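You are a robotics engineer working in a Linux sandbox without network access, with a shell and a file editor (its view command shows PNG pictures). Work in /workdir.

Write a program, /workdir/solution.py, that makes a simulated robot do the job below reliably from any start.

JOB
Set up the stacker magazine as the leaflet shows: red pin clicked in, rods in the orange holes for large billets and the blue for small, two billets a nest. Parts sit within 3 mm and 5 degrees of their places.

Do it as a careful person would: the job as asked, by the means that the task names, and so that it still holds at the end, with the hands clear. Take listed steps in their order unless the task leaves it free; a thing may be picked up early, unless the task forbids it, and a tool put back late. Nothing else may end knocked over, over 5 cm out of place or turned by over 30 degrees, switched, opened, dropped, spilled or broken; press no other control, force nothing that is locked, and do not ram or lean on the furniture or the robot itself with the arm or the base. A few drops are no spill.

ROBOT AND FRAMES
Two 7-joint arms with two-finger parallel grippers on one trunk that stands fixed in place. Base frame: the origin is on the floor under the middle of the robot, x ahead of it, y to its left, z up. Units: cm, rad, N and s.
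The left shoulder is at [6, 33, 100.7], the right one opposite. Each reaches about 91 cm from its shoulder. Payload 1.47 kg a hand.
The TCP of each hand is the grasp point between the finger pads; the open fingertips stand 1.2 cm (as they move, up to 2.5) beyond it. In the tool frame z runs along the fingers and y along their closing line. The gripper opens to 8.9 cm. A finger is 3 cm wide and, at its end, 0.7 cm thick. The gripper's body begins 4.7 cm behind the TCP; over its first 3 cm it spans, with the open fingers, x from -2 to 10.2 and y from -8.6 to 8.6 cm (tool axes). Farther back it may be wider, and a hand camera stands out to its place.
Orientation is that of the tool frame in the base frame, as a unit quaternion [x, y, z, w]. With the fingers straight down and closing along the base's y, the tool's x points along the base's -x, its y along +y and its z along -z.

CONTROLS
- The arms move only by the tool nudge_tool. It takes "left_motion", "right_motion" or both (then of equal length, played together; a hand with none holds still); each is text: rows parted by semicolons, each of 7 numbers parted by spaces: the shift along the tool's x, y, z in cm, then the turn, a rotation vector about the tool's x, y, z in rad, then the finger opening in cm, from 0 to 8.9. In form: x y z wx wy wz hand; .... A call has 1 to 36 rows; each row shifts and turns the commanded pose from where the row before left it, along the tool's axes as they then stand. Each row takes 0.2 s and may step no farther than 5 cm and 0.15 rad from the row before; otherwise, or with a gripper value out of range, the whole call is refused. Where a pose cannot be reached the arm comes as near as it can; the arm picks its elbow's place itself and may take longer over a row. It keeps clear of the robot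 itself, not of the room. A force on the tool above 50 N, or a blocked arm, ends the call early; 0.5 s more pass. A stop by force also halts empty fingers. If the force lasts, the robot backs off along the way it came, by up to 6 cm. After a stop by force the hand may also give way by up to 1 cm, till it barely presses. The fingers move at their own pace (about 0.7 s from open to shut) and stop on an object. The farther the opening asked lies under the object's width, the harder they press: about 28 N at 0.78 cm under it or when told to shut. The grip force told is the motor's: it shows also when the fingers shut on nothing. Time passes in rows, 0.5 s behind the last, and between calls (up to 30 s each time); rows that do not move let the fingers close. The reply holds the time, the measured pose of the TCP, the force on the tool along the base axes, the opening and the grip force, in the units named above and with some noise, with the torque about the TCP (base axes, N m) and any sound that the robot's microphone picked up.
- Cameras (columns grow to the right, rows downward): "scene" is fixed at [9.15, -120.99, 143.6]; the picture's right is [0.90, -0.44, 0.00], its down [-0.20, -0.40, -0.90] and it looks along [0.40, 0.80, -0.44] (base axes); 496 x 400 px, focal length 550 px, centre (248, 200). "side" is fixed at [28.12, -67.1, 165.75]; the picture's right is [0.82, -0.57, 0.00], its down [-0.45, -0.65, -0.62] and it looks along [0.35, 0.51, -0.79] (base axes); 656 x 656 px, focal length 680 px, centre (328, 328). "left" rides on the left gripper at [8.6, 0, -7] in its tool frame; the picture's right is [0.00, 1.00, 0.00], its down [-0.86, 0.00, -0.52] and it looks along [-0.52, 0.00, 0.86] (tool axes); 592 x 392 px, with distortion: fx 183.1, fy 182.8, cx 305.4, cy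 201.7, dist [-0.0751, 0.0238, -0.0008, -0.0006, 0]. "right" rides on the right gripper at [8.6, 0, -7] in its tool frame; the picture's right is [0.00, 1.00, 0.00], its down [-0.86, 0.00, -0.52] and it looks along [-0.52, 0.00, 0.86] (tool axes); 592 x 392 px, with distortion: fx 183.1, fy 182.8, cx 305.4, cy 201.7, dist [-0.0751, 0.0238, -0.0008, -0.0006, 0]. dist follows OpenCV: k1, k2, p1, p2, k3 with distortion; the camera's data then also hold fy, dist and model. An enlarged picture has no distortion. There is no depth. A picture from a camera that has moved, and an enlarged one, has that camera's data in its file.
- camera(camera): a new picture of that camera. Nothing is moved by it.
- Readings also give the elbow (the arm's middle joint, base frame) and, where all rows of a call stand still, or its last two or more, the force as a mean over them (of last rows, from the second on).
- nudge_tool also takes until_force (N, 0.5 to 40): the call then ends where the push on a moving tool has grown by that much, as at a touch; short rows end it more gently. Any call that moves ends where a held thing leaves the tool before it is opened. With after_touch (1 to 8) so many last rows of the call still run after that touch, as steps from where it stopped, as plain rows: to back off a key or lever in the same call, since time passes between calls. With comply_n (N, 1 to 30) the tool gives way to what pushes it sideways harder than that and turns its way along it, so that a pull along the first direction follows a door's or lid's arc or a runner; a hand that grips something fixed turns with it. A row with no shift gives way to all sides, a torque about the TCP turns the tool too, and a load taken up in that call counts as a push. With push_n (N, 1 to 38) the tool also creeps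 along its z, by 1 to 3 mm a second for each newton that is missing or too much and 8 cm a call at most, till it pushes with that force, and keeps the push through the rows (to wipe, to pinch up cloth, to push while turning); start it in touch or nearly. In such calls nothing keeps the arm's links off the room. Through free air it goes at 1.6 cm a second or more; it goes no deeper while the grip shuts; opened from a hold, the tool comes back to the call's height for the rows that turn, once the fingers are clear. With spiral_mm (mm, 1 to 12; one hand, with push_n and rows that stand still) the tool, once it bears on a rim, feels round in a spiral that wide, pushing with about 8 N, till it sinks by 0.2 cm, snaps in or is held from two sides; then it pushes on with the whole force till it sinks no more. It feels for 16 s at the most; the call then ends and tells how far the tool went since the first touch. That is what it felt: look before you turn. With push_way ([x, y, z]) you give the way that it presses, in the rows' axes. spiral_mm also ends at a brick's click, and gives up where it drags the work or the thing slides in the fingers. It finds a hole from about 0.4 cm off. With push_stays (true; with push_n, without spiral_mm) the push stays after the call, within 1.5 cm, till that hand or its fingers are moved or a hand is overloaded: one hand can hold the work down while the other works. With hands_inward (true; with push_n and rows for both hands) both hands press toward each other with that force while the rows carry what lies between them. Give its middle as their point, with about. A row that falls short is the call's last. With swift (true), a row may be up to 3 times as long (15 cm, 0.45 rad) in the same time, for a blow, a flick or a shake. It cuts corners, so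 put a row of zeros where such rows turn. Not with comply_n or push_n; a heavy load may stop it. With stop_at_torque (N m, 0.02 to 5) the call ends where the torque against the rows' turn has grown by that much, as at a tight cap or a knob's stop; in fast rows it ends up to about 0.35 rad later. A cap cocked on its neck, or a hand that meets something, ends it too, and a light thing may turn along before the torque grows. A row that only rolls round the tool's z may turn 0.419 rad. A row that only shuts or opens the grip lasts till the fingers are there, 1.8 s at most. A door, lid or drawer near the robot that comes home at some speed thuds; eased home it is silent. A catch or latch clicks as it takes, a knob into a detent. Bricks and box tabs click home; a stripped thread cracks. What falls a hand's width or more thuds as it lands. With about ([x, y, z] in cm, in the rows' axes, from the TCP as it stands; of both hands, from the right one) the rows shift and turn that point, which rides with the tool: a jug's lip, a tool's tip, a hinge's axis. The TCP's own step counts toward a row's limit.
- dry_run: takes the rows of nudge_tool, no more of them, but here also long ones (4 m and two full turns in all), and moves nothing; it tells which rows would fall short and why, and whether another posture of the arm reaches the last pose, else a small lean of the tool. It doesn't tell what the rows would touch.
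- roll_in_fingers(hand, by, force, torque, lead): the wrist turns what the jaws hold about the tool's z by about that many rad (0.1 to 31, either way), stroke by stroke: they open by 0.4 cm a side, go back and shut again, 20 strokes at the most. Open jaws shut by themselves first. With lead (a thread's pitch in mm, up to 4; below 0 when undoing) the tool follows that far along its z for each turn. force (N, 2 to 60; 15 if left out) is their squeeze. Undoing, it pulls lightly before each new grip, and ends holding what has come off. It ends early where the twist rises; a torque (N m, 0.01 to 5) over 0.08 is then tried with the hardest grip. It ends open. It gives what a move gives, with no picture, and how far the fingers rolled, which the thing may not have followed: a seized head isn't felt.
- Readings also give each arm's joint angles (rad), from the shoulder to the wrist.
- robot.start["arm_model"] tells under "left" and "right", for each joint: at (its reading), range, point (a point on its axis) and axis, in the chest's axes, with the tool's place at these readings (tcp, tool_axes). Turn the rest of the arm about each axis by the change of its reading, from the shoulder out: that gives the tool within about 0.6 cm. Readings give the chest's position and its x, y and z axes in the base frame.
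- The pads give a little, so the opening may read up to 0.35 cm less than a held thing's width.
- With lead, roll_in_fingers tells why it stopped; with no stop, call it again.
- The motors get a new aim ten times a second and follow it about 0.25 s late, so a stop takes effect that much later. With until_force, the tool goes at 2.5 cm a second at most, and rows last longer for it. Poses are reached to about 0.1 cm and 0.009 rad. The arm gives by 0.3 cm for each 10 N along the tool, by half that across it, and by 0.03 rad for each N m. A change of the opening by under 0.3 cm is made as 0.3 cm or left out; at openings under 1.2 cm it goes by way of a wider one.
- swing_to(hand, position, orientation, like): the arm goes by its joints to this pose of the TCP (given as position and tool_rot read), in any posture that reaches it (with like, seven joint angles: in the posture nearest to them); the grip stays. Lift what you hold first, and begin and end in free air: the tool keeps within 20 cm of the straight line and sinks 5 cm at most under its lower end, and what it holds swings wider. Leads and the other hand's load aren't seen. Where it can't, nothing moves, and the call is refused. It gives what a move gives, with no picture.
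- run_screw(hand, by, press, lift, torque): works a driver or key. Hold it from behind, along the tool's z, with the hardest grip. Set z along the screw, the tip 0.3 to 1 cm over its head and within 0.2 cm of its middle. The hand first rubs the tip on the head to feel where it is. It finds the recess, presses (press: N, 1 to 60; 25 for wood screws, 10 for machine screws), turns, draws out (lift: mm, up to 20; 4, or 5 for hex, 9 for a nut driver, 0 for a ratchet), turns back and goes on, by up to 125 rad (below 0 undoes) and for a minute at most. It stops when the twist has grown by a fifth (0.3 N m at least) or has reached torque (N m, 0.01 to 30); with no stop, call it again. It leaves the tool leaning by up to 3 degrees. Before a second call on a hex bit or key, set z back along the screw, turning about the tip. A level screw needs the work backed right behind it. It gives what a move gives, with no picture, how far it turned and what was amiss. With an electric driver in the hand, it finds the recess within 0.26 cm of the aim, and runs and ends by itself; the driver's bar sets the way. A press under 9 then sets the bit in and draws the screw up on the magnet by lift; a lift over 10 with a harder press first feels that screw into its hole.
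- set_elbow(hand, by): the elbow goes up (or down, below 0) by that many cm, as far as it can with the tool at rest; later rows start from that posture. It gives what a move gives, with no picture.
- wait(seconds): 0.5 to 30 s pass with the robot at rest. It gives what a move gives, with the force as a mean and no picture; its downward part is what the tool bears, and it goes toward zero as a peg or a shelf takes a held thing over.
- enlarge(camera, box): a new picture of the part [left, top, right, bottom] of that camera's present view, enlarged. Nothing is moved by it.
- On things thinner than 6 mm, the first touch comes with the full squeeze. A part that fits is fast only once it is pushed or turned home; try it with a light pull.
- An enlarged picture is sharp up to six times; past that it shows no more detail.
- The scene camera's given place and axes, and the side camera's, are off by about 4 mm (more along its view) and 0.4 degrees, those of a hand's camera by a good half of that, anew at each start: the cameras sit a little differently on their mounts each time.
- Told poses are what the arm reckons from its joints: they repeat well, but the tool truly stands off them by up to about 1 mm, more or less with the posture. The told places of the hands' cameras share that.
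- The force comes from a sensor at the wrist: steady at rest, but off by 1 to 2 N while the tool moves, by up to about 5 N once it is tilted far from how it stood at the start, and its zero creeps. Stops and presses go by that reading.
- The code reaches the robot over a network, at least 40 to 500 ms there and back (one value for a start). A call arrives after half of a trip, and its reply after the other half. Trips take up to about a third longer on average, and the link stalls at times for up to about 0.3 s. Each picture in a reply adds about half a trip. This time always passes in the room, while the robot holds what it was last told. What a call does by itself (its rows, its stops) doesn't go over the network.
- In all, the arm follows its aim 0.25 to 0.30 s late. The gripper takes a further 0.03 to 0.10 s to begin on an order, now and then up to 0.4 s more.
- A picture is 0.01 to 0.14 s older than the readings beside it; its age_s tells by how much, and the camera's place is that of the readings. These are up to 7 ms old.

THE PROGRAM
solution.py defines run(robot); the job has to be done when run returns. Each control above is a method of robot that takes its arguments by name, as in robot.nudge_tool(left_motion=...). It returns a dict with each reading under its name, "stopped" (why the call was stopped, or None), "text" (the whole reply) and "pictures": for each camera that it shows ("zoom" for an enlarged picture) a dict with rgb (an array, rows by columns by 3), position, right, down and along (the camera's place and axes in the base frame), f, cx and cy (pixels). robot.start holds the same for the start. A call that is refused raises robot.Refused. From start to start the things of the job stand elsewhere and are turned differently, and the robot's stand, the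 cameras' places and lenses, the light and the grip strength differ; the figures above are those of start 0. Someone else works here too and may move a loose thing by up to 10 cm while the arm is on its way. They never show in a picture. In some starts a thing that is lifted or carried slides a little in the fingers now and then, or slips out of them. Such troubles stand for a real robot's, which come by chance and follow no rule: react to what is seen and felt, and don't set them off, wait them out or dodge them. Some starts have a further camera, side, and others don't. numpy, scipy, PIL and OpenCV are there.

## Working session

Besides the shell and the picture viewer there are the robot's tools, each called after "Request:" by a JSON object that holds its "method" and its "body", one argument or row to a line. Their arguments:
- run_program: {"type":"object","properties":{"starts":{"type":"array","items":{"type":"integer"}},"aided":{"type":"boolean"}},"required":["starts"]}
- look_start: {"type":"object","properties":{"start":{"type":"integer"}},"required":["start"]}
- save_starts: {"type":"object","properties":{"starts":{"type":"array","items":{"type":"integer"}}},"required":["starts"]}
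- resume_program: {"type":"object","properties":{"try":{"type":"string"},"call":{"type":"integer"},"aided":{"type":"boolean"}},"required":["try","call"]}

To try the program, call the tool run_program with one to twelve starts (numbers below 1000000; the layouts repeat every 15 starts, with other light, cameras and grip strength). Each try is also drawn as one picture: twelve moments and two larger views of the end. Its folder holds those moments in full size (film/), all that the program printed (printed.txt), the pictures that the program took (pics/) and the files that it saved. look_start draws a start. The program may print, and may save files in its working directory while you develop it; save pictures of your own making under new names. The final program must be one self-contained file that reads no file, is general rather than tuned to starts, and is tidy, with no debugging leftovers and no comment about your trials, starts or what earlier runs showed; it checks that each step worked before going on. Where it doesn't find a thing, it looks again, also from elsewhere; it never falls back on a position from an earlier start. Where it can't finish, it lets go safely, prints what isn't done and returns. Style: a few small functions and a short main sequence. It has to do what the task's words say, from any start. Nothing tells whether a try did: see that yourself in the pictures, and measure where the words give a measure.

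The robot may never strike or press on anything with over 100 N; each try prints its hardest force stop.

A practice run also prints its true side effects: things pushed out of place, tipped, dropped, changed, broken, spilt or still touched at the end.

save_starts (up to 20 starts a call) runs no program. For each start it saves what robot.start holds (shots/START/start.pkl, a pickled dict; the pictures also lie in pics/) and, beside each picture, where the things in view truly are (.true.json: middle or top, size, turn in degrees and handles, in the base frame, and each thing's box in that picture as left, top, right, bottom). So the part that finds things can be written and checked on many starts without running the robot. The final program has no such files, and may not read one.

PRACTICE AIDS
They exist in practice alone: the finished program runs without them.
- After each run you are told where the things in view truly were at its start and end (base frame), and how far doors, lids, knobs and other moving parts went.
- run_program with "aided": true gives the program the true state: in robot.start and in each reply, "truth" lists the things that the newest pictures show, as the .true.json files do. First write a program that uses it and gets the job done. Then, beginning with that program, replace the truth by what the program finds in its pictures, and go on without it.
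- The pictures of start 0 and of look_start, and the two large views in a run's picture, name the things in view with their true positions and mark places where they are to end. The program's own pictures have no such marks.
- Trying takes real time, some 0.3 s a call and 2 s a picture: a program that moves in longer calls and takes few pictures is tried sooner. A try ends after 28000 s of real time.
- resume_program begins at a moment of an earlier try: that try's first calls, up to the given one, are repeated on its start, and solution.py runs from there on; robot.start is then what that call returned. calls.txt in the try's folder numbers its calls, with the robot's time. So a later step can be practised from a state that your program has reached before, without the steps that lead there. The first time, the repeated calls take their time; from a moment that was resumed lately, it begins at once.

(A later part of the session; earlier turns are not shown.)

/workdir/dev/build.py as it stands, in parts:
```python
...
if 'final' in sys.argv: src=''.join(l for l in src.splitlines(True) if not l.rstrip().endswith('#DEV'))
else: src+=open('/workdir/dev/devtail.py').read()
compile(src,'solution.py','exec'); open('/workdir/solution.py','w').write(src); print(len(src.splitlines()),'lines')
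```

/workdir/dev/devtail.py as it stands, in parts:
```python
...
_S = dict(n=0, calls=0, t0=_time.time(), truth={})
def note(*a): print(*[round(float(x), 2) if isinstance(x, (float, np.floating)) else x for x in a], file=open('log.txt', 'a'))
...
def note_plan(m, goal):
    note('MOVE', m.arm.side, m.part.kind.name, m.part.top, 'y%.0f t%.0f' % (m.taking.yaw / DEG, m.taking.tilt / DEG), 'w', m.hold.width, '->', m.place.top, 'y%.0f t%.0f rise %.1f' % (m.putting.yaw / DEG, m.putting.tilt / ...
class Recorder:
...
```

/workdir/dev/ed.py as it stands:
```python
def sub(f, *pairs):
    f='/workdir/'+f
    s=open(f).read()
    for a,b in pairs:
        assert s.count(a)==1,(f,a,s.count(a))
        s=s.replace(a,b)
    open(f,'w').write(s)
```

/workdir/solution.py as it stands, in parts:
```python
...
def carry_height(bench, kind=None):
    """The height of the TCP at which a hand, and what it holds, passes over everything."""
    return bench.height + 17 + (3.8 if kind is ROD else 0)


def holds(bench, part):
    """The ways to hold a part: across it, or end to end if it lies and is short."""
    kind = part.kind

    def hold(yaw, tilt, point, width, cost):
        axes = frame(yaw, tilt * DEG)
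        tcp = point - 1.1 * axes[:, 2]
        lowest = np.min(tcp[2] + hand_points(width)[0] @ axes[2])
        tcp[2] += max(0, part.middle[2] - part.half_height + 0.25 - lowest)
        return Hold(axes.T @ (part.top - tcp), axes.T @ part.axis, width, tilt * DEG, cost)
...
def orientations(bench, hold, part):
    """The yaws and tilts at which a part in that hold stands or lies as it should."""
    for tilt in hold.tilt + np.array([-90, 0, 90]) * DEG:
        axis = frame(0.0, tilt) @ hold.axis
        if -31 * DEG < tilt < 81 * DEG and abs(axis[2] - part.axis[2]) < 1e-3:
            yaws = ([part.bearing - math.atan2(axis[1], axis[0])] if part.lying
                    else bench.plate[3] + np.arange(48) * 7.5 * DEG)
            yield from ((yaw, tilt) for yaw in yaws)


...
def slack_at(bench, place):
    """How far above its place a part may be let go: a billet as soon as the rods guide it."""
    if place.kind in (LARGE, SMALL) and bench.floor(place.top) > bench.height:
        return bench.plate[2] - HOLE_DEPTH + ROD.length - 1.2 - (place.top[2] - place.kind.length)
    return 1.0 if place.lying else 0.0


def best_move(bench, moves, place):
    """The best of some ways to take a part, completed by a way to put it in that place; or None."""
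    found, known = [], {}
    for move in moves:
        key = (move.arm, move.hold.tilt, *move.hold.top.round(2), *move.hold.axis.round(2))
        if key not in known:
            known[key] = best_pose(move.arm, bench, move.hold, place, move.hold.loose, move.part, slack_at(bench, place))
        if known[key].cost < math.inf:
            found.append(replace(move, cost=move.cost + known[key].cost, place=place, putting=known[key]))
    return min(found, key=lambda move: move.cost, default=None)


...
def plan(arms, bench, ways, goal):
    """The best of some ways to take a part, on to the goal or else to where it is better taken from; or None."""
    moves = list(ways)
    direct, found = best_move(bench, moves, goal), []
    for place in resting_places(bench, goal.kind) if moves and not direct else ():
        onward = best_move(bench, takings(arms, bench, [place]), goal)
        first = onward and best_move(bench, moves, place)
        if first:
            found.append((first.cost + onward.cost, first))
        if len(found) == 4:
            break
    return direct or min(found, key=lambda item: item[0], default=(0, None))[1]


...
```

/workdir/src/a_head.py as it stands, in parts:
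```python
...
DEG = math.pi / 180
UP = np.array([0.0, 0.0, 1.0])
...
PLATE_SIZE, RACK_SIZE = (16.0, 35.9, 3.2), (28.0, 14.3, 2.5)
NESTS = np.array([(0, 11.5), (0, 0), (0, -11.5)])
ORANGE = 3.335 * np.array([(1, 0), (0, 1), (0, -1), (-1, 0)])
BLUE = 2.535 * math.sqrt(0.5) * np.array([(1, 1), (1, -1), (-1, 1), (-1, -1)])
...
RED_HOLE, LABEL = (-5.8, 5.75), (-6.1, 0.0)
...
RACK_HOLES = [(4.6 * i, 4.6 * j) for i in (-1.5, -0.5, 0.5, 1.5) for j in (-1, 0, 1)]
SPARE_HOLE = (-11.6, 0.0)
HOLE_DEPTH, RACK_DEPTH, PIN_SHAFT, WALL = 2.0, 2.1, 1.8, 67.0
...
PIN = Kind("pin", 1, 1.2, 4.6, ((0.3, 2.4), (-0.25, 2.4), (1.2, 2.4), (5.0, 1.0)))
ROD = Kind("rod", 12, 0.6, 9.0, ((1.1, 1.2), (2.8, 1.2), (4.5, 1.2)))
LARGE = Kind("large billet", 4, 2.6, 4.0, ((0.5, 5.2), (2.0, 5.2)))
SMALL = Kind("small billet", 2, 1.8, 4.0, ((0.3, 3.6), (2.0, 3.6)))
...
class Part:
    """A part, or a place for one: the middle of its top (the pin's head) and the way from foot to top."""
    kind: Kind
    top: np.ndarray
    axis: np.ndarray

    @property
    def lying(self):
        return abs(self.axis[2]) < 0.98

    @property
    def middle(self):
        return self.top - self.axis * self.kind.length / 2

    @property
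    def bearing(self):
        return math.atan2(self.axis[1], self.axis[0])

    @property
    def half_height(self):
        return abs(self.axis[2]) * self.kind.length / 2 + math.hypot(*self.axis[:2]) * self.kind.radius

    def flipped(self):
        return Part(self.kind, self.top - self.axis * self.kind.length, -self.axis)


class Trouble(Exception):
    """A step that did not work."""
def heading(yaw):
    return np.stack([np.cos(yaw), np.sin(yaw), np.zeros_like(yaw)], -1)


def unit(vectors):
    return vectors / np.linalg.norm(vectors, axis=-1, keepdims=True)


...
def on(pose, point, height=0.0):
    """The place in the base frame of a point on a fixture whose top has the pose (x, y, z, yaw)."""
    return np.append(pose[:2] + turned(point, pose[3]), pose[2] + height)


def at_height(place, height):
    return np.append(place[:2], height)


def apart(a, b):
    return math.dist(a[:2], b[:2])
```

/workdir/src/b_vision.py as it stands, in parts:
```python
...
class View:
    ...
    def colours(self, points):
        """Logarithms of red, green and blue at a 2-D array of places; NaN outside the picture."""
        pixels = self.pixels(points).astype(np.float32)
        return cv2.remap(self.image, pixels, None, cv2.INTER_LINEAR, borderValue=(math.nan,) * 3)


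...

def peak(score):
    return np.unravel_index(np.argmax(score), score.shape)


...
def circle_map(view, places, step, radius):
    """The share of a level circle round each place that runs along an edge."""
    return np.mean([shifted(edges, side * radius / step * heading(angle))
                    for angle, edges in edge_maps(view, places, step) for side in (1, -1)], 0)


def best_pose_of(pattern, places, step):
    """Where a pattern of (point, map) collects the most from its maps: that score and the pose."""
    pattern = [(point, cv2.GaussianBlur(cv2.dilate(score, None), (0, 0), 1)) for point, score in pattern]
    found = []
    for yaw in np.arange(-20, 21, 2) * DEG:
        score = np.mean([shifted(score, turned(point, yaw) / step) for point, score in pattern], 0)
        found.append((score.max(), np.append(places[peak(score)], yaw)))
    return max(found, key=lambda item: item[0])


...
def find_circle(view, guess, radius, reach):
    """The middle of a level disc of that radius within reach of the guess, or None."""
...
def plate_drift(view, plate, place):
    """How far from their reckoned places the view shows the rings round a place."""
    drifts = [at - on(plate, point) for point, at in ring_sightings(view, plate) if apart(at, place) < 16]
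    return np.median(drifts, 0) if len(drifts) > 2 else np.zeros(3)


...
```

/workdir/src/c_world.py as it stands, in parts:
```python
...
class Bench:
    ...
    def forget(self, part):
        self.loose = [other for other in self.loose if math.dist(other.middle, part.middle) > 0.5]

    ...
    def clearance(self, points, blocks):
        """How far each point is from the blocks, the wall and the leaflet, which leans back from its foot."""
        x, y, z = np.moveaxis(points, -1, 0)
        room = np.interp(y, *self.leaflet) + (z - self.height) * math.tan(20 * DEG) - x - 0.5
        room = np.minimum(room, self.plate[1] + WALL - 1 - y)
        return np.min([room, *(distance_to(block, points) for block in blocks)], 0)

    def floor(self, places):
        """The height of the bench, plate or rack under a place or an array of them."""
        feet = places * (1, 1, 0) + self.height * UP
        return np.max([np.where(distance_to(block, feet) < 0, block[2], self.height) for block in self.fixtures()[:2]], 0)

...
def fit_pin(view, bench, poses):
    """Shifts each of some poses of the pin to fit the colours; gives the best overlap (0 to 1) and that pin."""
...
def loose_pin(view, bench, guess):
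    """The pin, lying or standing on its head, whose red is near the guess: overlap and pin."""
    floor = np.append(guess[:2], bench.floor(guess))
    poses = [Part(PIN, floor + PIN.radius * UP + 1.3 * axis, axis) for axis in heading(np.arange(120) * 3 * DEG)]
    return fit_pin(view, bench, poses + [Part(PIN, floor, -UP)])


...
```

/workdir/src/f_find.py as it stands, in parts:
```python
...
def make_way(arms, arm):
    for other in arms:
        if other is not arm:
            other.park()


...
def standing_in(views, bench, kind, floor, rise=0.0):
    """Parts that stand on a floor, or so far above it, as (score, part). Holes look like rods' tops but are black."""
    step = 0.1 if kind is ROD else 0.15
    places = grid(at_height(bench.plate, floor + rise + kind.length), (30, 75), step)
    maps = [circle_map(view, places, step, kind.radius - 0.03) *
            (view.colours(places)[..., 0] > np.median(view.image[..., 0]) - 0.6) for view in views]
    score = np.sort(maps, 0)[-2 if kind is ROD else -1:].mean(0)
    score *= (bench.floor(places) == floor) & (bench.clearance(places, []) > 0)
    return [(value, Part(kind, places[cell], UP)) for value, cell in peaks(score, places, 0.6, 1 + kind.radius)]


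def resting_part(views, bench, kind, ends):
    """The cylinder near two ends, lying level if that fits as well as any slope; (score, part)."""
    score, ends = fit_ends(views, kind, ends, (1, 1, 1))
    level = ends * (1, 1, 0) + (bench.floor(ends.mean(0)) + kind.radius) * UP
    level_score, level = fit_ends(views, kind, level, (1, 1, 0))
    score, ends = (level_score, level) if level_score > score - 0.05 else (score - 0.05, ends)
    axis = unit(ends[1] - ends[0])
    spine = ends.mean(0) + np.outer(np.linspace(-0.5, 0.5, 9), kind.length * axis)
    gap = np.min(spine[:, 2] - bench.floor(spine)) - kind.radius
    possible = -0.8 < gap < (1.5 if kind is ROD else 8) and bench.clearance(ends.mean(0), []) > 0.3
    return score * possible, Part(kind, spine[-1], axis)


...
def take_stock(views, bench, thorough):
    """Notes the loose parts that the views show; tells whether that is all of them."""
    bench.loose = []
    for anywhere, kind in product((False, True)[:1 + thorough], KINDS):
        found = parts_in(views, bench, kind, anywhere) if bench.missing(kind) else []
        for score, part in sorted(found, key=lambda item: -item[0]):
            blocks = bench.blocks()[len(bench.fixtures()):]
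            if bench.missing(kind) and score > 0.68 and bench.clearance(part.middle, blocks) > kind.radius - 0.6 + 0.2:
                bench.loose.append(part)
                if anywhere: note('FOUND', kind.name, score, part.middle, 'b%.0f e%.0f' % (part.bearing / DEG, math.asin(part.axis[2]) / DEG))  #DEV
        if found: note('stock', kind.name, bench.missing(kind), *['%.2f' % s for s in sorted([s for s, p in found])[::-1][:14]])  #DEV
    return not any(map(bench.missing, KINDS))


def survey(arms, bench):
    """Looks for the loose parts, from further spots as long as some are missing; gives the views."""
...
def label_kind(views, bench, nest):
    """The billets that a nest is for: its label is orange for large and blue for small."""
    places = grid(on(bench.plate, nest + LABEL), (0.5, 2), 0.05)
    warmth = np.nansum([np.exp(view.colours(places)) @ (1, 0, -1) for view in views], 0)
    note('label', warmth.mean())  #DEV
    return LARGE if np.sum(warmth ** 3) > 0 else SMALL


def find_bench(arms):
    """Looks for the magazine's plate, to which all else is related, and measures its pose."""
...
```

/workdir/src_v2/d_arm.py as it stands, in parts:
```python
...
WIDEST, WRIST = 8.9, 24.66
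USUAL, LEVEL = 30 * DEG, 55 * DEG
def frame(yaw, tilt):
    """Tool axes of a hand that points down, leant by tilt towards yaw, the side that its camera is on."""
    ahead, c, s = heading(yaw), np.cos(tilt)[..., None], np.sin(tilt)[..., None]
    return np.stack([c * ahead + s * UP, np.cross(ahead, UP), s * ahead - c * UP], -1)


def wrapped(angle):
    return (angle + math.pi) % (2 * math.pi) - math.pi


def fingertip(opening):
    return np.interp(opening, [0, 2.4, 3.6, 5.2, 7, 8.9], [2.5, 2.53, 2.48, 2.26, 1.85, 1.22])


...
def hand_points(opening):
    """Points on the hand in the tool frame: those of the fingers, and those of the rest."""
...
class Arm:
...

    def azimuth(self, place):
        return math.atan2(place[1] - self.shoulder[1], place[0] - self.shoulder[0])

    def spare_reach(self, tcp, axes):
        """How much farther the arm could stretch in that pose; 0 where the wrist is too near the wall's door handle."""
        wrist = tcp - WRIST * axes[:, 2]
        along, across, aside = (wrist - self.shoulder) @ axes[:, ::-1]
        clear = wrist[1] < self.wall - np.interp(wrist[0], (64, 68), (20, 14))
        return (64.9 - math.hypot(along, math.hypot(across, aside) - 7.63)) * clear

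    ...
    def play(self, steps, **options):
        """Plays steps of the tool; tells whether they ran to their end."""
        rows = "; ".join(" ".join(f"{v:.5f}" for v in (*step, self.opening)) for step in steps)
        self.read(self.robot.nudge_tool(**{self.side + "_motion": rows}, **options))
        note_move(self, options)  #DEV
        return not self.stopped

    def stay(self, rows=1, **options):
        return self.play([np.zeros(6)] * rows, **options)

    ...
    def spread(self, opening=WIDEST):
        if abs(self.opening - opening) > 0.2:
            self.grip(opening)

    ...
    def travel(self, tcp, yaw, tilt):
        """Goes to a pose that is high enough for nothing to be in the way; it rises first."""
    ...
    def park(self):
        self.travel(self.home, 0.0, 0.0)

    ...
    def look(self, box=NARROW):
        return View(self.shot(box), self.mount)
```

```bash
cd /workdir; cat > dev/e.py <<'EOF'
from ed import sub
sub('src/f_find.py',
("""    maps = [circle_map(view, places, step, kind.radius - 0.03) *
            (view.colours(places)[..., 0] > np.median(view.image[..., 0]) - 0.6) for view in views]
    score = np.sort(maps, 0)[-2 if kind is ROD else -1:].mean(0)
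""","""    maps = [circle_map(view, places, step, kind.radius - 0.03) *
            (view.colours(places)[..., 0] > np.median(view.image[..., 0]) - 0.6) for view in views]
    score = np.sort([widened(each, 2) for each in maps], 0)[-2:].mean(0) if kind is ROD else np.max(maps, 0)
"""),
("""    score, ends = (level_score, level) if level_score > score - 0.05 else (score - 0.05, ends)
""","""    is_level = level_score > score - 0.05 or np.abs(ends - level)[:, 2].max() < 0.5
    score, ends = (level_score, level) if is_level else (score - 0.05, ends)
"""),
("kind.radius - 0.6 + 0.2:","min(kind.radius - 0.4, 1.2):"))
sub('src/b_vision.py',("def peak(score):",'''def widened(score, cells):
    """A map whose peaks are wider by so many cells, yet still highest in their middles."""
    return cv2.GaussianBlur(cv2.dilate(score, None, iterations=cells), (0, 0), 1)


def peak(score):'''),
("(point, cv2.GaussianBlur(cv2.dilate(score, None), (0, 0), 1))","(point, widened(score, 1))"))
EOF
python dev/e.py
cat > src/e_plan.py <<'EOF'

# ---------------------------------------------------------------- choosing how to take and put a part

@dataclass(eq=False)
class Hold:
    """How a part sits in the hand: the point on its axis that lies depth below its top, and that axis (tool frame)."""
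    point: np.ndarray
    axis: np.ndarray
    depth: float
    width: float
    opening: float
    yaw: float
    tilt: float
    cost: float

    @property
    def top(self):
        return self.point + self.depth * self.axis

    @property
    def loose(self):
        return self.width + 0.9


@dataclass
class Pose:
    """The hand's yaw and tilt at a part, and how far the hand is above where the hold would have it."""
    cost: float
    yaw: float = 0.0
    tilt: float = 0.0
    rise: float = 0.0

    @property
    def axes(self):
        return frame(self.yaw, self.tilt)

    def tcp(self, hold, part):
        return part.top - hold.depth * part.axis - self.axes @ hold.point + self.rise * UP


@dataclass
class Move:
    cost: float
    arm: Arm
    hold: Hold
    part: Part
    taking: Pose
    place: Part = None
    putting: Pose = None

    @property
    def grip_tcp(self):
        return self.taking.tcp(self.hold, self.part)


def carry_height(bench, kind=None):
    """The height of the TCP at which a hand, and what it holds, passes over everything."""
    return bench.height + 17 + (3.8 if kind is ROD else 0)


def hold_of(part, yaw, tilt, depth, width, cost, shift=0.0):
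    """The hold with the pads' middle at a depth below the part's top, or as near to that as the floor allows."""
    axes, point = frame(yaw, tilt), part.top - depth * part.axis
    tcp = point + shift * heading(yaw) - 1.1 * axes[:, 2]
    lowest = np.min(tcp[2] + hand_points(width)[0] @ axes[2])
    tcp[2] += max(0, part.middle[2] - part.half_height + 0.25 - lowest)
    axis, opening = axes.T @ part.axis, min(1.5 * width + 0.9, width + 2.2)
    if abs(axis[1]) < 0.5:
        # The closing pads turn a part that lies askew between them straight.
        axis, opening = unit(axis * (1, 0, 1)), max(opening, width + 0.8 + 3.5 * abs(axis[1]))
    return Hold(axes.T @ (point - tcp), axis, depth, width, opening, yaw, tilt, cost)


def holds(bench, part):
    """The ways to hold a part: across it, or end to end if it lies and is short."""
    kind = part.kind
    if not part.lying:
        tilts = (20, 25, 30, 40, 50) if part.axis[2] > 0 else (65,)
        return [hold_of(part, 0, tilt * DEG, *kind.grips[0], 0) for tilt in tilts]
    skews = (0, -12, 12, -24, 24)[:5 if kind is ROD else 3]
    found = [hold_of(part, part.bearing + (turn + skew) * DEG, tilt * DEG, *grip, 0.4 * rank + 0.1 * abs(skew))
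             for rank, grip in enumerate(kind.grips)
             for turn, skew, tilt in product((0, 180), skews, (-25, -15, 5, 20, 30, 45))]
    for yaw in np.append(part.bearing + np.array([90, -90]) * DEG, bench.plate[3] + np.arange(4) * 90 * DEG):
        skew = abs(heading(yaw) @ part.axis)
        if skew < 0.5 and kind.length < 6 and part.true:
            for tilt, shift in product((0, 15, 20), np.arange(-1.2, 1.3, 0.2)):
                hold = hold_of(part, yaw, tilt * DEG, kind.length / 2, round(kind.length + 0.5 * skew, 1),
                               3 + 2 * skew + 10 * abs(shift), shift)
                foot = hold.top - kind.length * hold.axis
                if abs(foot[0]) < 1.8 and foot[2] < fingertip(hold.width):
                    found.append(hold)
    return found


def orientations(bench, hold, place):
    """The yaws and tilts at which a part in that hold stands or lies as it should."""
    pitch = math.atan2(hold.axis[0], -hold.axis[2])
    for tilt in {round(wrapped(tilt), 5) for tilt in (hold.tilt, *(pitch + np.arange(4) * 90 * DEG))}:
        axis = frame(0.0, tilt) @ hold.axis
        if -31 * DEG < tilt < 81 * DEG and abs(axis[2] - place.axis[2]) < 1e-6 + 1e-3 * place.lying:
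            if abs(hold.axis[1]) < 0.5 or abs(tilt - hold.tilt) < 1e-3:
                yaws = ([place.bearing - math.atan2(axis[1], axis[0])] if place.lying
                        else bench.plate[3] + np.arange(48) * 7.5 * DEG)
                yield from ((yaw, tilt) for yaw in yaws)


def best_pose(arm, bench, hold, part, choices, opening, without, slack=0.0):
    """Of some yaws and tilts, the hand's best pose for having a part at its place, or up to slack above it."""
    azimuth, poses = arm.azimuth(part.top), []
    for yaw, tilt in choices:
        pose = Pose(0, yaw, tilt)
        turn, axes, tcp = wrapped(yaw - azimuth), pose.axes, pose.tcp(hold, part)
        above = at_height(tcp, carry_height(bench, part.kind))
        spare = min(arm.spare_reach(tcp, axes), arm.spare_reach(above, axes) + 0.5)
        if spare > 1 and abs(turn) < (1.2 if tilt > LEVEL else 2.8):
            poses.append(Pose(0.4 * turn ** 2 + 1.5 * abs(tilt - USUAL) + 3 / min(spare, 6), azimuth + turn, tilt))
    if not poses:
        return Pose(math.inf)
    blocks = [block for block in bench.blocks(without) if apart(block, part.top) < 32 + block[5]]
    fingers, body = hand_points(opening)
    points = np.concatenate([fingers, hand_points(hold.width)[0], body])
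    margin = np.where(np.arange(len(points)) < 2 * len(fingers), 0, 0.4)
    best = Pose(math.inf)
    for rise in np.arange(0, slack + 0.1, 0.25)[::-1]:
        for pose in sorted(poses, key=lambda pose: pose.cost):
            if pose.cost + 3 * rise + 1 / 1.2 >= best.cost:
                break
            hand = pose.tcp(hold, part) + rise * UP + points @ pose.axes.T
            room = min(np.min(bench.clearance(hand, blocks) - margin), 1.2)
            cost = pose.cost + 3 * rise + 1 / max(room, 0.01)
            if room <= 0.1 or np.min(hand[:, 2] - margin) < bench.height + 0.15:
                poses.remove(pose)
            elif cost < best.cost:
                best = Pose(cost, pose.yaw, pose.tilt, rise)
    return best


def takings(arms, bench, parts):
    """All ways to take one of the parts. Ways that have failed cost more; a hand leaves to the other its near rods."""
    parts = parts + [part.flipped() for part in parts if part.lying and part.kind is not PIN]
    for part in parts:
        for arm, hold in product(arms, holds(bench, part)):
            choices = [(hold.yaw, hold.tilt)] if part.lying else orientations(bench, hold, part)
            pose = best_pose(arm, bench, hold, part, choices, hold.opening, part)
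            if pose.cost < math.inf:
                move = Move(pose.cost + hold.cost, arm, hold, part, pose)
                move.cost += 4 * sum(math.dist(move.grip_tcp, tcp) < 0.5 for tcp in bench.failed)
                move.cost -= 0.1 * apart(part.top, arm.shoulder * (1, -1, 1)) * (part.kind is ROD and not part.lying)
                yield move


def slack_at(bench, place):
    """How far above its place a part may be let go: a billet as soon as the rods guide it."""
    if place.kind in (LARGE, SMALL) and bench.floor(place.top) > bench.height:
        return bench.plate[2] - HOLE_DEPTH + ROD.length - 1.2 - (place.top[2] - place.kind.length)
    return 0.75 if place.lying else 0.0


def best_move(bench, moves, place):
    """The best of some ways to take a part, completed by a way to put it in that place; or None."""
    best, known = None, {}
    for move in sorted(moves, key=lambda move: move.cost):
        hold = move.hold
        if best and move.cost + 1.3 > best.cost:
            break
        if move.part.true or bench.floor(place.middle) == bench.height:
            key = (move.arm, hold.tilt, hold.depth, *hold.point.round(2), *hold.axis.round(2))
            if key not in known:
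                known[key] = best_pose(move.arm, bench, hold, place, orientations(bench, hold, place), hold.loose,
                                       move.part, slack_at(bench, place))
            if move.cost + known[key].cost < (best.cost if best else math.inf):
                best = replace(move, cost=move.cost + known[key].cost, place=place, putting=known[key])
    return best


def resting_places(bench, kind):
    """Free places where a part can be put down to be taken anew: standing first, and far from the bench's edge."""
    spots = [on(bench.plate, (-14.5, y), -PLATE_SIZE[2]) for y in sorted(range(-24, 25, 4), key=abs)]
    if kind is PIN:
        spots = [on(bench.plate, (-3.5, -5.75))] + spots
    standing = ([on(bench.rack, hole, -RACK_DEPTH) for hole in RACK_HOLES] if kind is ROD else [] if kind is PIN else spots)
    places = [Part(kind, foot + kind.length * UP, UP) for foot in standing]
    places += [Part(kind, spot + kind.radius * UP + axis * kind.length / 2, axis)
               for spot in spots for axis in heading(np.radians([0, 45, -45, 90, -90, 135, -135]))]
    for place in places:
        spine = place.top - np.outer(np.linspace(0, 1, 5) * kind.length, place.axis)
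        blocks = [block for block in bench.blocks() if block[2] > bench.floor(place.middle)]
        if bench.clearance(spine - place.lying * kind.radius * UP, blocks).min() > kind.radius + 1.5:
            yield place


def plan(arms, bench, ways, goal, stages=2):
    """The best of some ways to take a part, on to the goal or else to where it is better taken from; or None."""
    moves = list(ways)
    direct, found = best_move(bench, moves, goal), []
    for place in resting_places(bench, goal.kind) if moves and stages and not direct else ():
        first = (stages > 1 or not place.lying) and best_move(bench, moves, place)
        onward = first and plan(arms, bench, takings(arms, bench, [place]), goal, (stages - 1) * place.lying)
        if onward:
            found.append((first.cost + onward.cost + 4 * (bench.floor(place.middle) == bench.height), first))
        if len(found) == 4:
            break
    return direct or min(found, key=lambda item: item[0], default=(0, None))[1]

EOF
cat > src/g_act.py <<'EOF'
# ---------------------------------------------------------------- handling the parts

# Where a rod that has missed its hole is tried next.
PECKS = np.vstack([np.zeros(3), 0.42 * heading(np.arange(6) * 60 * DEG), 0.8 * heading(np.arange(10) * 36 * DEG)])


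def seen_near(view, bench, part, reach=1.5):
    """The part as a close view shows it near where it should be, or None."""
    if part.kind is PIN:
        overlap, pin = (fit_pin(view, bench, [part]) if part.axis[2] > 0.7 else
                        loose_pin(view, bench, part.top - 1.3 * part.axis))
        note('   pin', part.top, overlap, pin.top, pin.bearing / DEG)  #DEV
        return pin if overlap > 0.6 else None
    top = find_circle(view, part.top, part.kind.radius, reach)
    return None if top is None else replace(part, top=top)


def hover(arms, bench, move):
    """Brings the open hand above the part of a move."""
    make_way(arms, move.arm)
    move.arm.travel(at_height(move.grip_tcp, carry_height(bench)), move.taking.yaw, move.taking.tilt)
    move.arm.spread(max(move.arm.opening, min(move.hold.opening + 2, WIDEST)))


def straighten(arm, bench, rod):
    """Pinches a rod that leans in the rack upright, as which it then stays; gives the rod as it now stands."""
    top = min((on(bench.rack, hole, ROD.length - RACK_DEPTH) for hole in RACK_HOLES + [SPARE_HOLE]),
              key=lambda top: apart(top, rod.top))
    if not 0.65 < math.dist(top, rod.top) < 1.6:
        return rod
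    across = math.atan2(*(rod.top - top)[1::-1]) + 90 * DEG - arm.azimuth(top)
    yaw = arm.azimuth(top) + np.clip(wrapped(2 * across) / 2, -0.7, 0.7)
    tcp = top - frame(yaw, USUAL) @ (0, 0, fingertip(1.2) - 0.5)
    note('STRAIGHTEN', rod.top, top)  #DEV
    arm.travel(at_height(tcp, carry_height(bench)), yaw, USUAL)
    arm.opening = 4.2
    if arm.move(tcp, frame(yaw, USUAL), until_force=4):
        arm.grip(1.4)
        arm.grip(4.2)
    arm.rise(carry_height(bench))
    return seen_near(arm.look(), bench, replace(rod, top=top)) or rod


def examine(arm, bench, part):
    """Notes exactly where the part under the hand is. A fallen rod or billet is known from many views already."""
    if part.lying and part.kind is not PIN:
        return part
    seen = seen_near(arm.look(), bench, part)
    if seen is None:
        raise Trouble(f"a {part.kind.name} is not where it was")
    seen = straighten(arm, bench, seen) if part.kind is ROD else seen
    bench.forget(part)
    bench.loose.append(seen)
    return seen


def holding(arm, hold):
    return abs(arm.width - hold.width) < 0.55


def take(bench, move):
    """Grips a part and lifts it; gives the hold as it came about."""
    arm, hold, part, pose, tcp = move.arm, move.hold, move.part, move.taking, move.grip_tcp
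    arm.travel(at_height(tcp, carry_height(bench)), pose.yaw, pose.tilt)
    arm.opening = hold.opening
    arm.move(at_height(tcp, min(tcp[2] + 4, arm.tcp[2])), pose.axes, until_force=8)
    if not part.lying or part.kind is PIN:
        seen = seen_near(arm.look(), bench, part)
        if seen is None or apart(seen.top, part.top) > 0.7:
            raise Trouble(f"a {part.kind.name} has been moved")
    if arm.move(tcp, pose.axes, until_force=6):
        arm.grip(hold.width - 0.9)
    if not (arm.gripping and holding(arm, hold)):
        bench.failed.append(tcp)
        raise Trouble(f"the fingers missed a {part.kind.name}")
    hold = replace(hold, point=hold.point + arm.axes.T @ (tcp - arm.tcp) * (1, 0, 1))
    bench.forget(part)
    if not (arm.rise(carry_height(bench, part.kind)) and holding(arm, hold)):
        raise Trouble(f"a {part.kind.name} was lost in lifting")
    return hold


def aim(arm, bench, hold, place):
    """From one picture of the held part and the plate below it: the TCP that brings the part to its place."""
    arm.stay()
    view, held = arm.look(), Part(place.kind, arm.tcp + arm.axes @ hold.top, place.axis)
    seen = place.kind is not ROD and seen_near(view, bench, held) or held
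    drift = plate_drift(view, bench.plate, place.top) * (bench.floor(place.top) == bench.plate[2])
    note('   aim: held off (tool)', arm.axes.T @ (seen.top - held.top), 'drift', drift)  #DEV
    return arm.tcp + place.top + drift - seen.top


def ease_down(arm, unloaded, force, lowest):
    """Pushes down in short steps up to a force, a height or a snap. It gives way sideways, or the part would jam."""
    aim_at = arm.tcp
    for _ in range(40):
        load = arm.force - unloaded
        if load[2] > force or arm.tcp[2] < lowest or "snap" in arm.heard:
            break
        step = np.append(np.clip(0.03 * load[:2], -0.1, 0.1), -0.14)
        aim_at = aim_at + step
        arm.play([(*(arm.axes.T @ step), 0, 0, 0), np.zeros(6), np.zeros(6)])
    if aim_at[2] < arm.tcp[2] - 0.3:
        arm.play([(*(arm.axes.T @ (0.85 * (arm.tcp - aim_at))), 0, 0, 0)])


def insert(arm, kind, axes, tcp):
    """Feels the held pin or rod into the hole below it; tells whether it is in. A long rod would tip in a spiral."""
    rim = tcp[2] + 1.2
    for offset in PECKS if kind is ROD else PECKS[:1]:
        arm.move(tcp + offset + 2.7 * UP, axes, until_force=8)
        unloaded = arm.force
        arm.move(tcp + offset - 0.4 * UP, axes, until_force=8)
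        note('   put: short by', arm.tcp - tcp)  #DEV
        if kind is PIN and arm.tcp[2] > rim:
            arm.stay(push_n=10, spiral_mm=5, push_way=list(-arm.axes[2]))
            note('   spiral: short by', arm.tcp - tcp)  #DEV
        if arm.tcp[2] < rim if kind is PIN else arm.tcp[2] > tcp[2] + 0.3:
            ease_down(arm, unloaded, 23 if kind is PIN else 9, tcp[2] - 0.6)
            note('   eased: short by', arm.tcp - tcp)  #DEV
        if arm.tcp[2] < rim or not arm.gripping:
            break
        arm.move(at_height(arm.tcp, tcp[2] + 2.7))
    return arm.tcp[2] < rim


def put(bench, move, hold):
    """Carries the held part to its place, feels it in and lets go."""
    arm, place, pose = move.arm, move.place, move.putting
    tcp = pose.tcp(hold, place)
    arm.travel(at_height(tcp, carry_height(bench, place.kind)), pose.yaw, pose.tilt)
    if not place.lying:
        tcp = aim(arm, bench, hold, place) + pose.rise * UP
    arm.move(at_height(tcp, arm.tcp[2]), pose.axes)
    if not holding(arm, hold):
        raise Trouble(f"a {place.kind.name} was lost on the way")
    if place.kind in (PIN, ROD) and not place.lying:
        arrived = insert(arm, place.kind, pose.axes, tcp)
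    else:
        arm.move(tcp, pose.axes, until_force=6)
        note('   put: short by', arm.tcp - tcp)  #DEV
        arrived = arm.tcp[2] < tcp[2] + (1.5 if place.lying else 0.8)
    if not (arrived and holding(arm, hold)):
        raise Trouble(f"a {place.kind.name} did not get to its place")
    arm.grip(hold.loose)
    arm.rise(carry_height(bench))


def let_go(bench, move):
    """Frees the hand after a failed step. What it still holds is lowered to where it was taken from."""
    arm, tcp = move.arm, move.grip_tcp
    if arm.gripping:
        if apart(arm.tcp, tcp) > 1:
            with suppress(Trouble):
                arm.travel(at_height(tcp, carry_height(bench, move.part.kind)), move.taking.yaw, move.taking.tilt)
        arm.move(at_height(arm.tcp, min(arm.tcp[2], tcp[2])), until_force=6)
        arm.grip(arm.width + 0.9)
    arm.rise(carry_height(bench))


def press_home(arm, bench, place):
    """Presses on the pin's head with the shut fingertips until it snaps in; tells whether it did."""
    for turn in (0, 30, -30):
        if "snap" in arm.heard:
            return True
        tilt, yaw = 20 * DEG, arm.azimuth(place.top) + turn * DEG
        tcp = place.top - frame(yaw, tilt) @ (-1.5, 0, fingertip(0))
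        arm.travel(at_height(tcp, carry_height(bench)), yaw, tilt)
        arm.spread(0.0)
        arm.move(tcp + 2.5 * UP, frame(yaw, tilt))
        unloaded = arm.force
        arm.move(tcp, until_force=4)
        ease_down(arm, unloaded, 35, tcp[2] - 0.5)
        note('   press', arm.tcp - tcp)  #DEV
        arm.rise(carry_height(bench))
    return "snap" in arm.heard


def next_move(arms, bench, goal):
    """The next move towards a goal. A fallen part goes first, as it may be in the way and gets harder to reach."""
    parts = [part for part in bench.loose if part.kind is goal.kind]
    fallen = [part for part in parts if part.lying or bench.floor(part.top) == bench.plate[2]]
    for group in [[part] for part in fallen] + [[part for part in parts if part not in fallen]]:
        move = plan(arms, bench, takings(arms, bench, group), goal)
        if move:
            return move
    return None


def fill(arms, bench, goal):
    """Brings a part to a place, surveying the bench and trying anew where a step fails."""
    for attempt in range(12):
        if any(part.kind is goal.kind and math.dist(part.top, goal.top) < 0.7 for part in bench.loose):
            break
        move = next_move(arms, bench, goal)
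        if move is None and attempt > 1:
            raise Trouble(f"no {goal.kind.name} is in reach")
        try:
            if move is None:
                raise Trouble(f"no {goal.kind.name} is in reach")
            hover(arms, bench, move)
            part = examine(move.arm, bench, move.part)
            move = plan(arms, bench, takings([move.arm], bench, [part]), goal) or move
            note_plan(move, goal)  #DEV
            move.arm.heard = ""
            put(bench, move, take(bench, move))
            if move.place is not goal:
                bench.loose.append(move.place)
            elif press_home(move.arm, bench, goal) if goal.kind is PIN else seen_near(move.arm.look(), bench, goal, 0.6):
                break
            else:
                raise Trouble(f"a {goal.kind.name} does not sit in its place")
        except Trouble as trouble:
            note('TROUBLE', trouble)  #DEV
            if move:
                let_go(bench, move)
            survey(arms, bench)
    else:
        raise Trouble(f"no {goal.kind.name} could be put in its place")
    bench.forget(goal)
    bench.placed.append(goal)


def centre(arms, bench, billet):
    """Shifts a top billet, which the rods leave some play, to the middle of its nest."""
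    moves = [Move(0, arm, hold, billet, best_pose(arm, bench, hold, billet, orientations(bench, hold, billet),
                                                  hold.loose, billet, 1.25))
             for arm, hold in product(arms, holds(bench, billet))]
    move = min(moves, key=lambda move: move.taking.cost)
    arm, axes = move.arm, move.taking.axes
    hover(arms, bench, move)
    for allowed in (0.15, 0.15, 0.2, 0.3):
        arm.stay()
        view = arm.look()
        seen, drift = seen_near(view, bench, billet, 0.8), plate_drift(view, bench.plate, billet.top)
        if seen is None:
            break
        offset, tcp = seen.top - billet.top - drift, move.grip_tcp + drift
        note('CENTRE', billet.kind.name, offset, 'drift', drift, truth_off(billet))  #DEV
        if np.linalg.norm(offset) < allowed:
            return
        arm.opening = move.hold.loose
        if arm.move(tcp + offset, axes, until_force=6):
            arm.grip(move.hold.width - 0.4)
            arm.move(arm.tcp - offset, until_force=10)
            arm.grip(move.hold.loose)
        arm.rise(carry_height(bench))
    raise Trouble(f"a {billet.kind.name} does not sit in the middle of its nest")


def goals(bench, kinds):
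    """The places to fill, in the leaflet's order."""
    plate, nests = bench.plate, list(zip(NESTS, kinds))
    yield Part(PIN, on(plate, RED_HOLE, PIN.length - PIN_SHAFT), UP)
    for nest, kind in nests:
        for hole in ORANGE if kind is LARGE else BLUE:
            yield Part(ROD, on(plate, nest + hole, ROD.length - HOLE_DEPTH), UP)
    for layer in (1, 2):
        for nest, kind in nests:
            yield Part(kind, on(plate, nest, layer * kind.length), UP)


def run(robot):
    robot = Recorder(robot)  #DEV
    arms = [Arm(robot, "left"), Arm(robot, "right")]
    try:
        bench = find_bench(arms)
        views = survey(arms, bench)
        _pickle.dump(dict(plate=bench.plate, rack=bench.rack, leaflet=bench.leaflet), open('bench.pkl', 'wb'))  #DEV
        for goal in goals(bench, [label_kind(views, bench, nest) for nest in NESTS]):
            fill(arms, bench, goal)
        for billet in bench.placed[-len(NESTS):]:
            centre(arms, bench, billet)
    except Trouble as trouble:
        print("Not done:", trouble)
        note('NOT DONE', trouble)  #DEV
    for arm in sorted(arms, key=lambda arm: -apart(arm.tcp, arm.home)):
        with suppress(Trouble):
            arm.park()
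EOF
cat > dev/e.py <<'EOF'
from ed import sub
sub('src/a_head.py',("""    @property
    def middle(self):""",'''    @property
    def true(self):
        """Whether it stands upright or lies level, so that its slope is known exactly."""
        return abs(self.axis[2]) in (0, 1)

    @property
    def middle(self):'''))
sub('src/d_arm.py',("    def azimuth(self, place):",'''    @property
    def gripping(self):
        return self.width > self.opening + 0.3

    def azimuth(self, place):'''))
open('/workdir/dev/devtail.py','a').write('''
def truth_off(part):
    for t in _S.get('last') or []:
        if math.dist(t['centre'], part.middle) < 1.5: return 'truth', t['centre']
    return ''
''')
EOF
python dev/e.py; cat dev/t6.py
```

```text
from lib import *
def note_move(*a): pass
W=pickle.load(open('tmp/worlds.pkl','rb'))
class Rb: start=pickle.load(open('shots/0/start.pkl','rb'))
arms=[Arm(Rb,'left'),Arm(Rb,'right')]
def desc(m): return '%s t%.0f y%.0f c%.1f>t%.0f y%.0f c%.1f%s'%(m.arm.side[0],m.taking.tilt/DEG,m.taking.yaw/DEG,m.taking.cost,m.putting.tilt/DEG,m.putting.yaw/DEG,m.putting.cost,' r%.1f'%m.putting.rise if m.putting.rise else '')
pinonly='pin' in sys.argv
for s in map(int,[a for a in sys.argv[1:] if a!='pin']):
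    w=W[s]; b=Bench(w['plate']); b.rack=w['rack']; b.leaflet=w['leaflet']
    for a in arms: a.keep_from(b.plate[1]+WALL)
    b.loose=[Part(PIN,*w['pin'])]+[Part(ROD,on(b.rack,h,6.9),UP) for h in RACK_HOLES]+[Part(LARGE if 'large' in n else SMALL,q,UP) for n,q in w['billets']]
    t0=time.time(); out=[]; worst=0
    for g in list(goals(b,[LARGE,SMALL,LARGE]))[:1 if pinonly else 99]:
        for i in range(3):
            t1=time.time(); m=plan(arms,b,takings(arms,b,[p for p in b.loose if p.kind is g.kind]),g); worst=max(worst,time.time()-t1)
            if m is None: out.append('FAIL '+g.kind.name); break
            b.loose.remove(m.part); out.append(g.kind.name[0]+':'+desc(m)+('' if m.place is g else ' STAGE w%.1f %s %.0f'%(m.hold.width,m.place.top[:2].round(),m.place.bearing/DEG)))
            if m.place is g: b.placed.append(g); break
            b.loose.append(m.place)
    print(s,'rack %.0f'%b.rack[1],'%.0fs worst %.0f'%(time.time()-t0,worst),' | '.join(out if len(sys.argv)<4 else [o for o in out if o[0] in 'pF' or 'STAGE' in o]+[''.join(o[2] for o in out)]))
```

```bash
cd /workdir; ls; ls src dev; wc -l src/*.py
```

```text
data
dev
pics
runs
shots
solution.py
src
src_v1
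src_v2
start0
tmp
dev:
aimerr.py
base.py
billerr.py
build.py
devtail.py
e.py
ed.py
ev.sh
geom.py
lg.sh
lib.py
m1.py
m2.py
m3.py
m4.py
mode_drop.py
mode_pin.py
pins.py
pk.py
sheet.py
stats.py
t1.py
t10.py
t11.py
t12.py
t13.py
t14.py
t15.py
t2.py
t3.py
t4.py
t5.py
t6.py
t7.py
t8.py
t9.py

src:
a_head.py
b_vision.py
c_world.py
d_arm.py
e_plan.py
f_find.py
g_act.py
  109 src/a_head.py
  204 src/b_vision.py
  127 src/c_world.py
  163 src/d_arm.py
  205 src/e_plan.py
  167 src/f_find.py
  279 src/g_act.py
 1254 total
```

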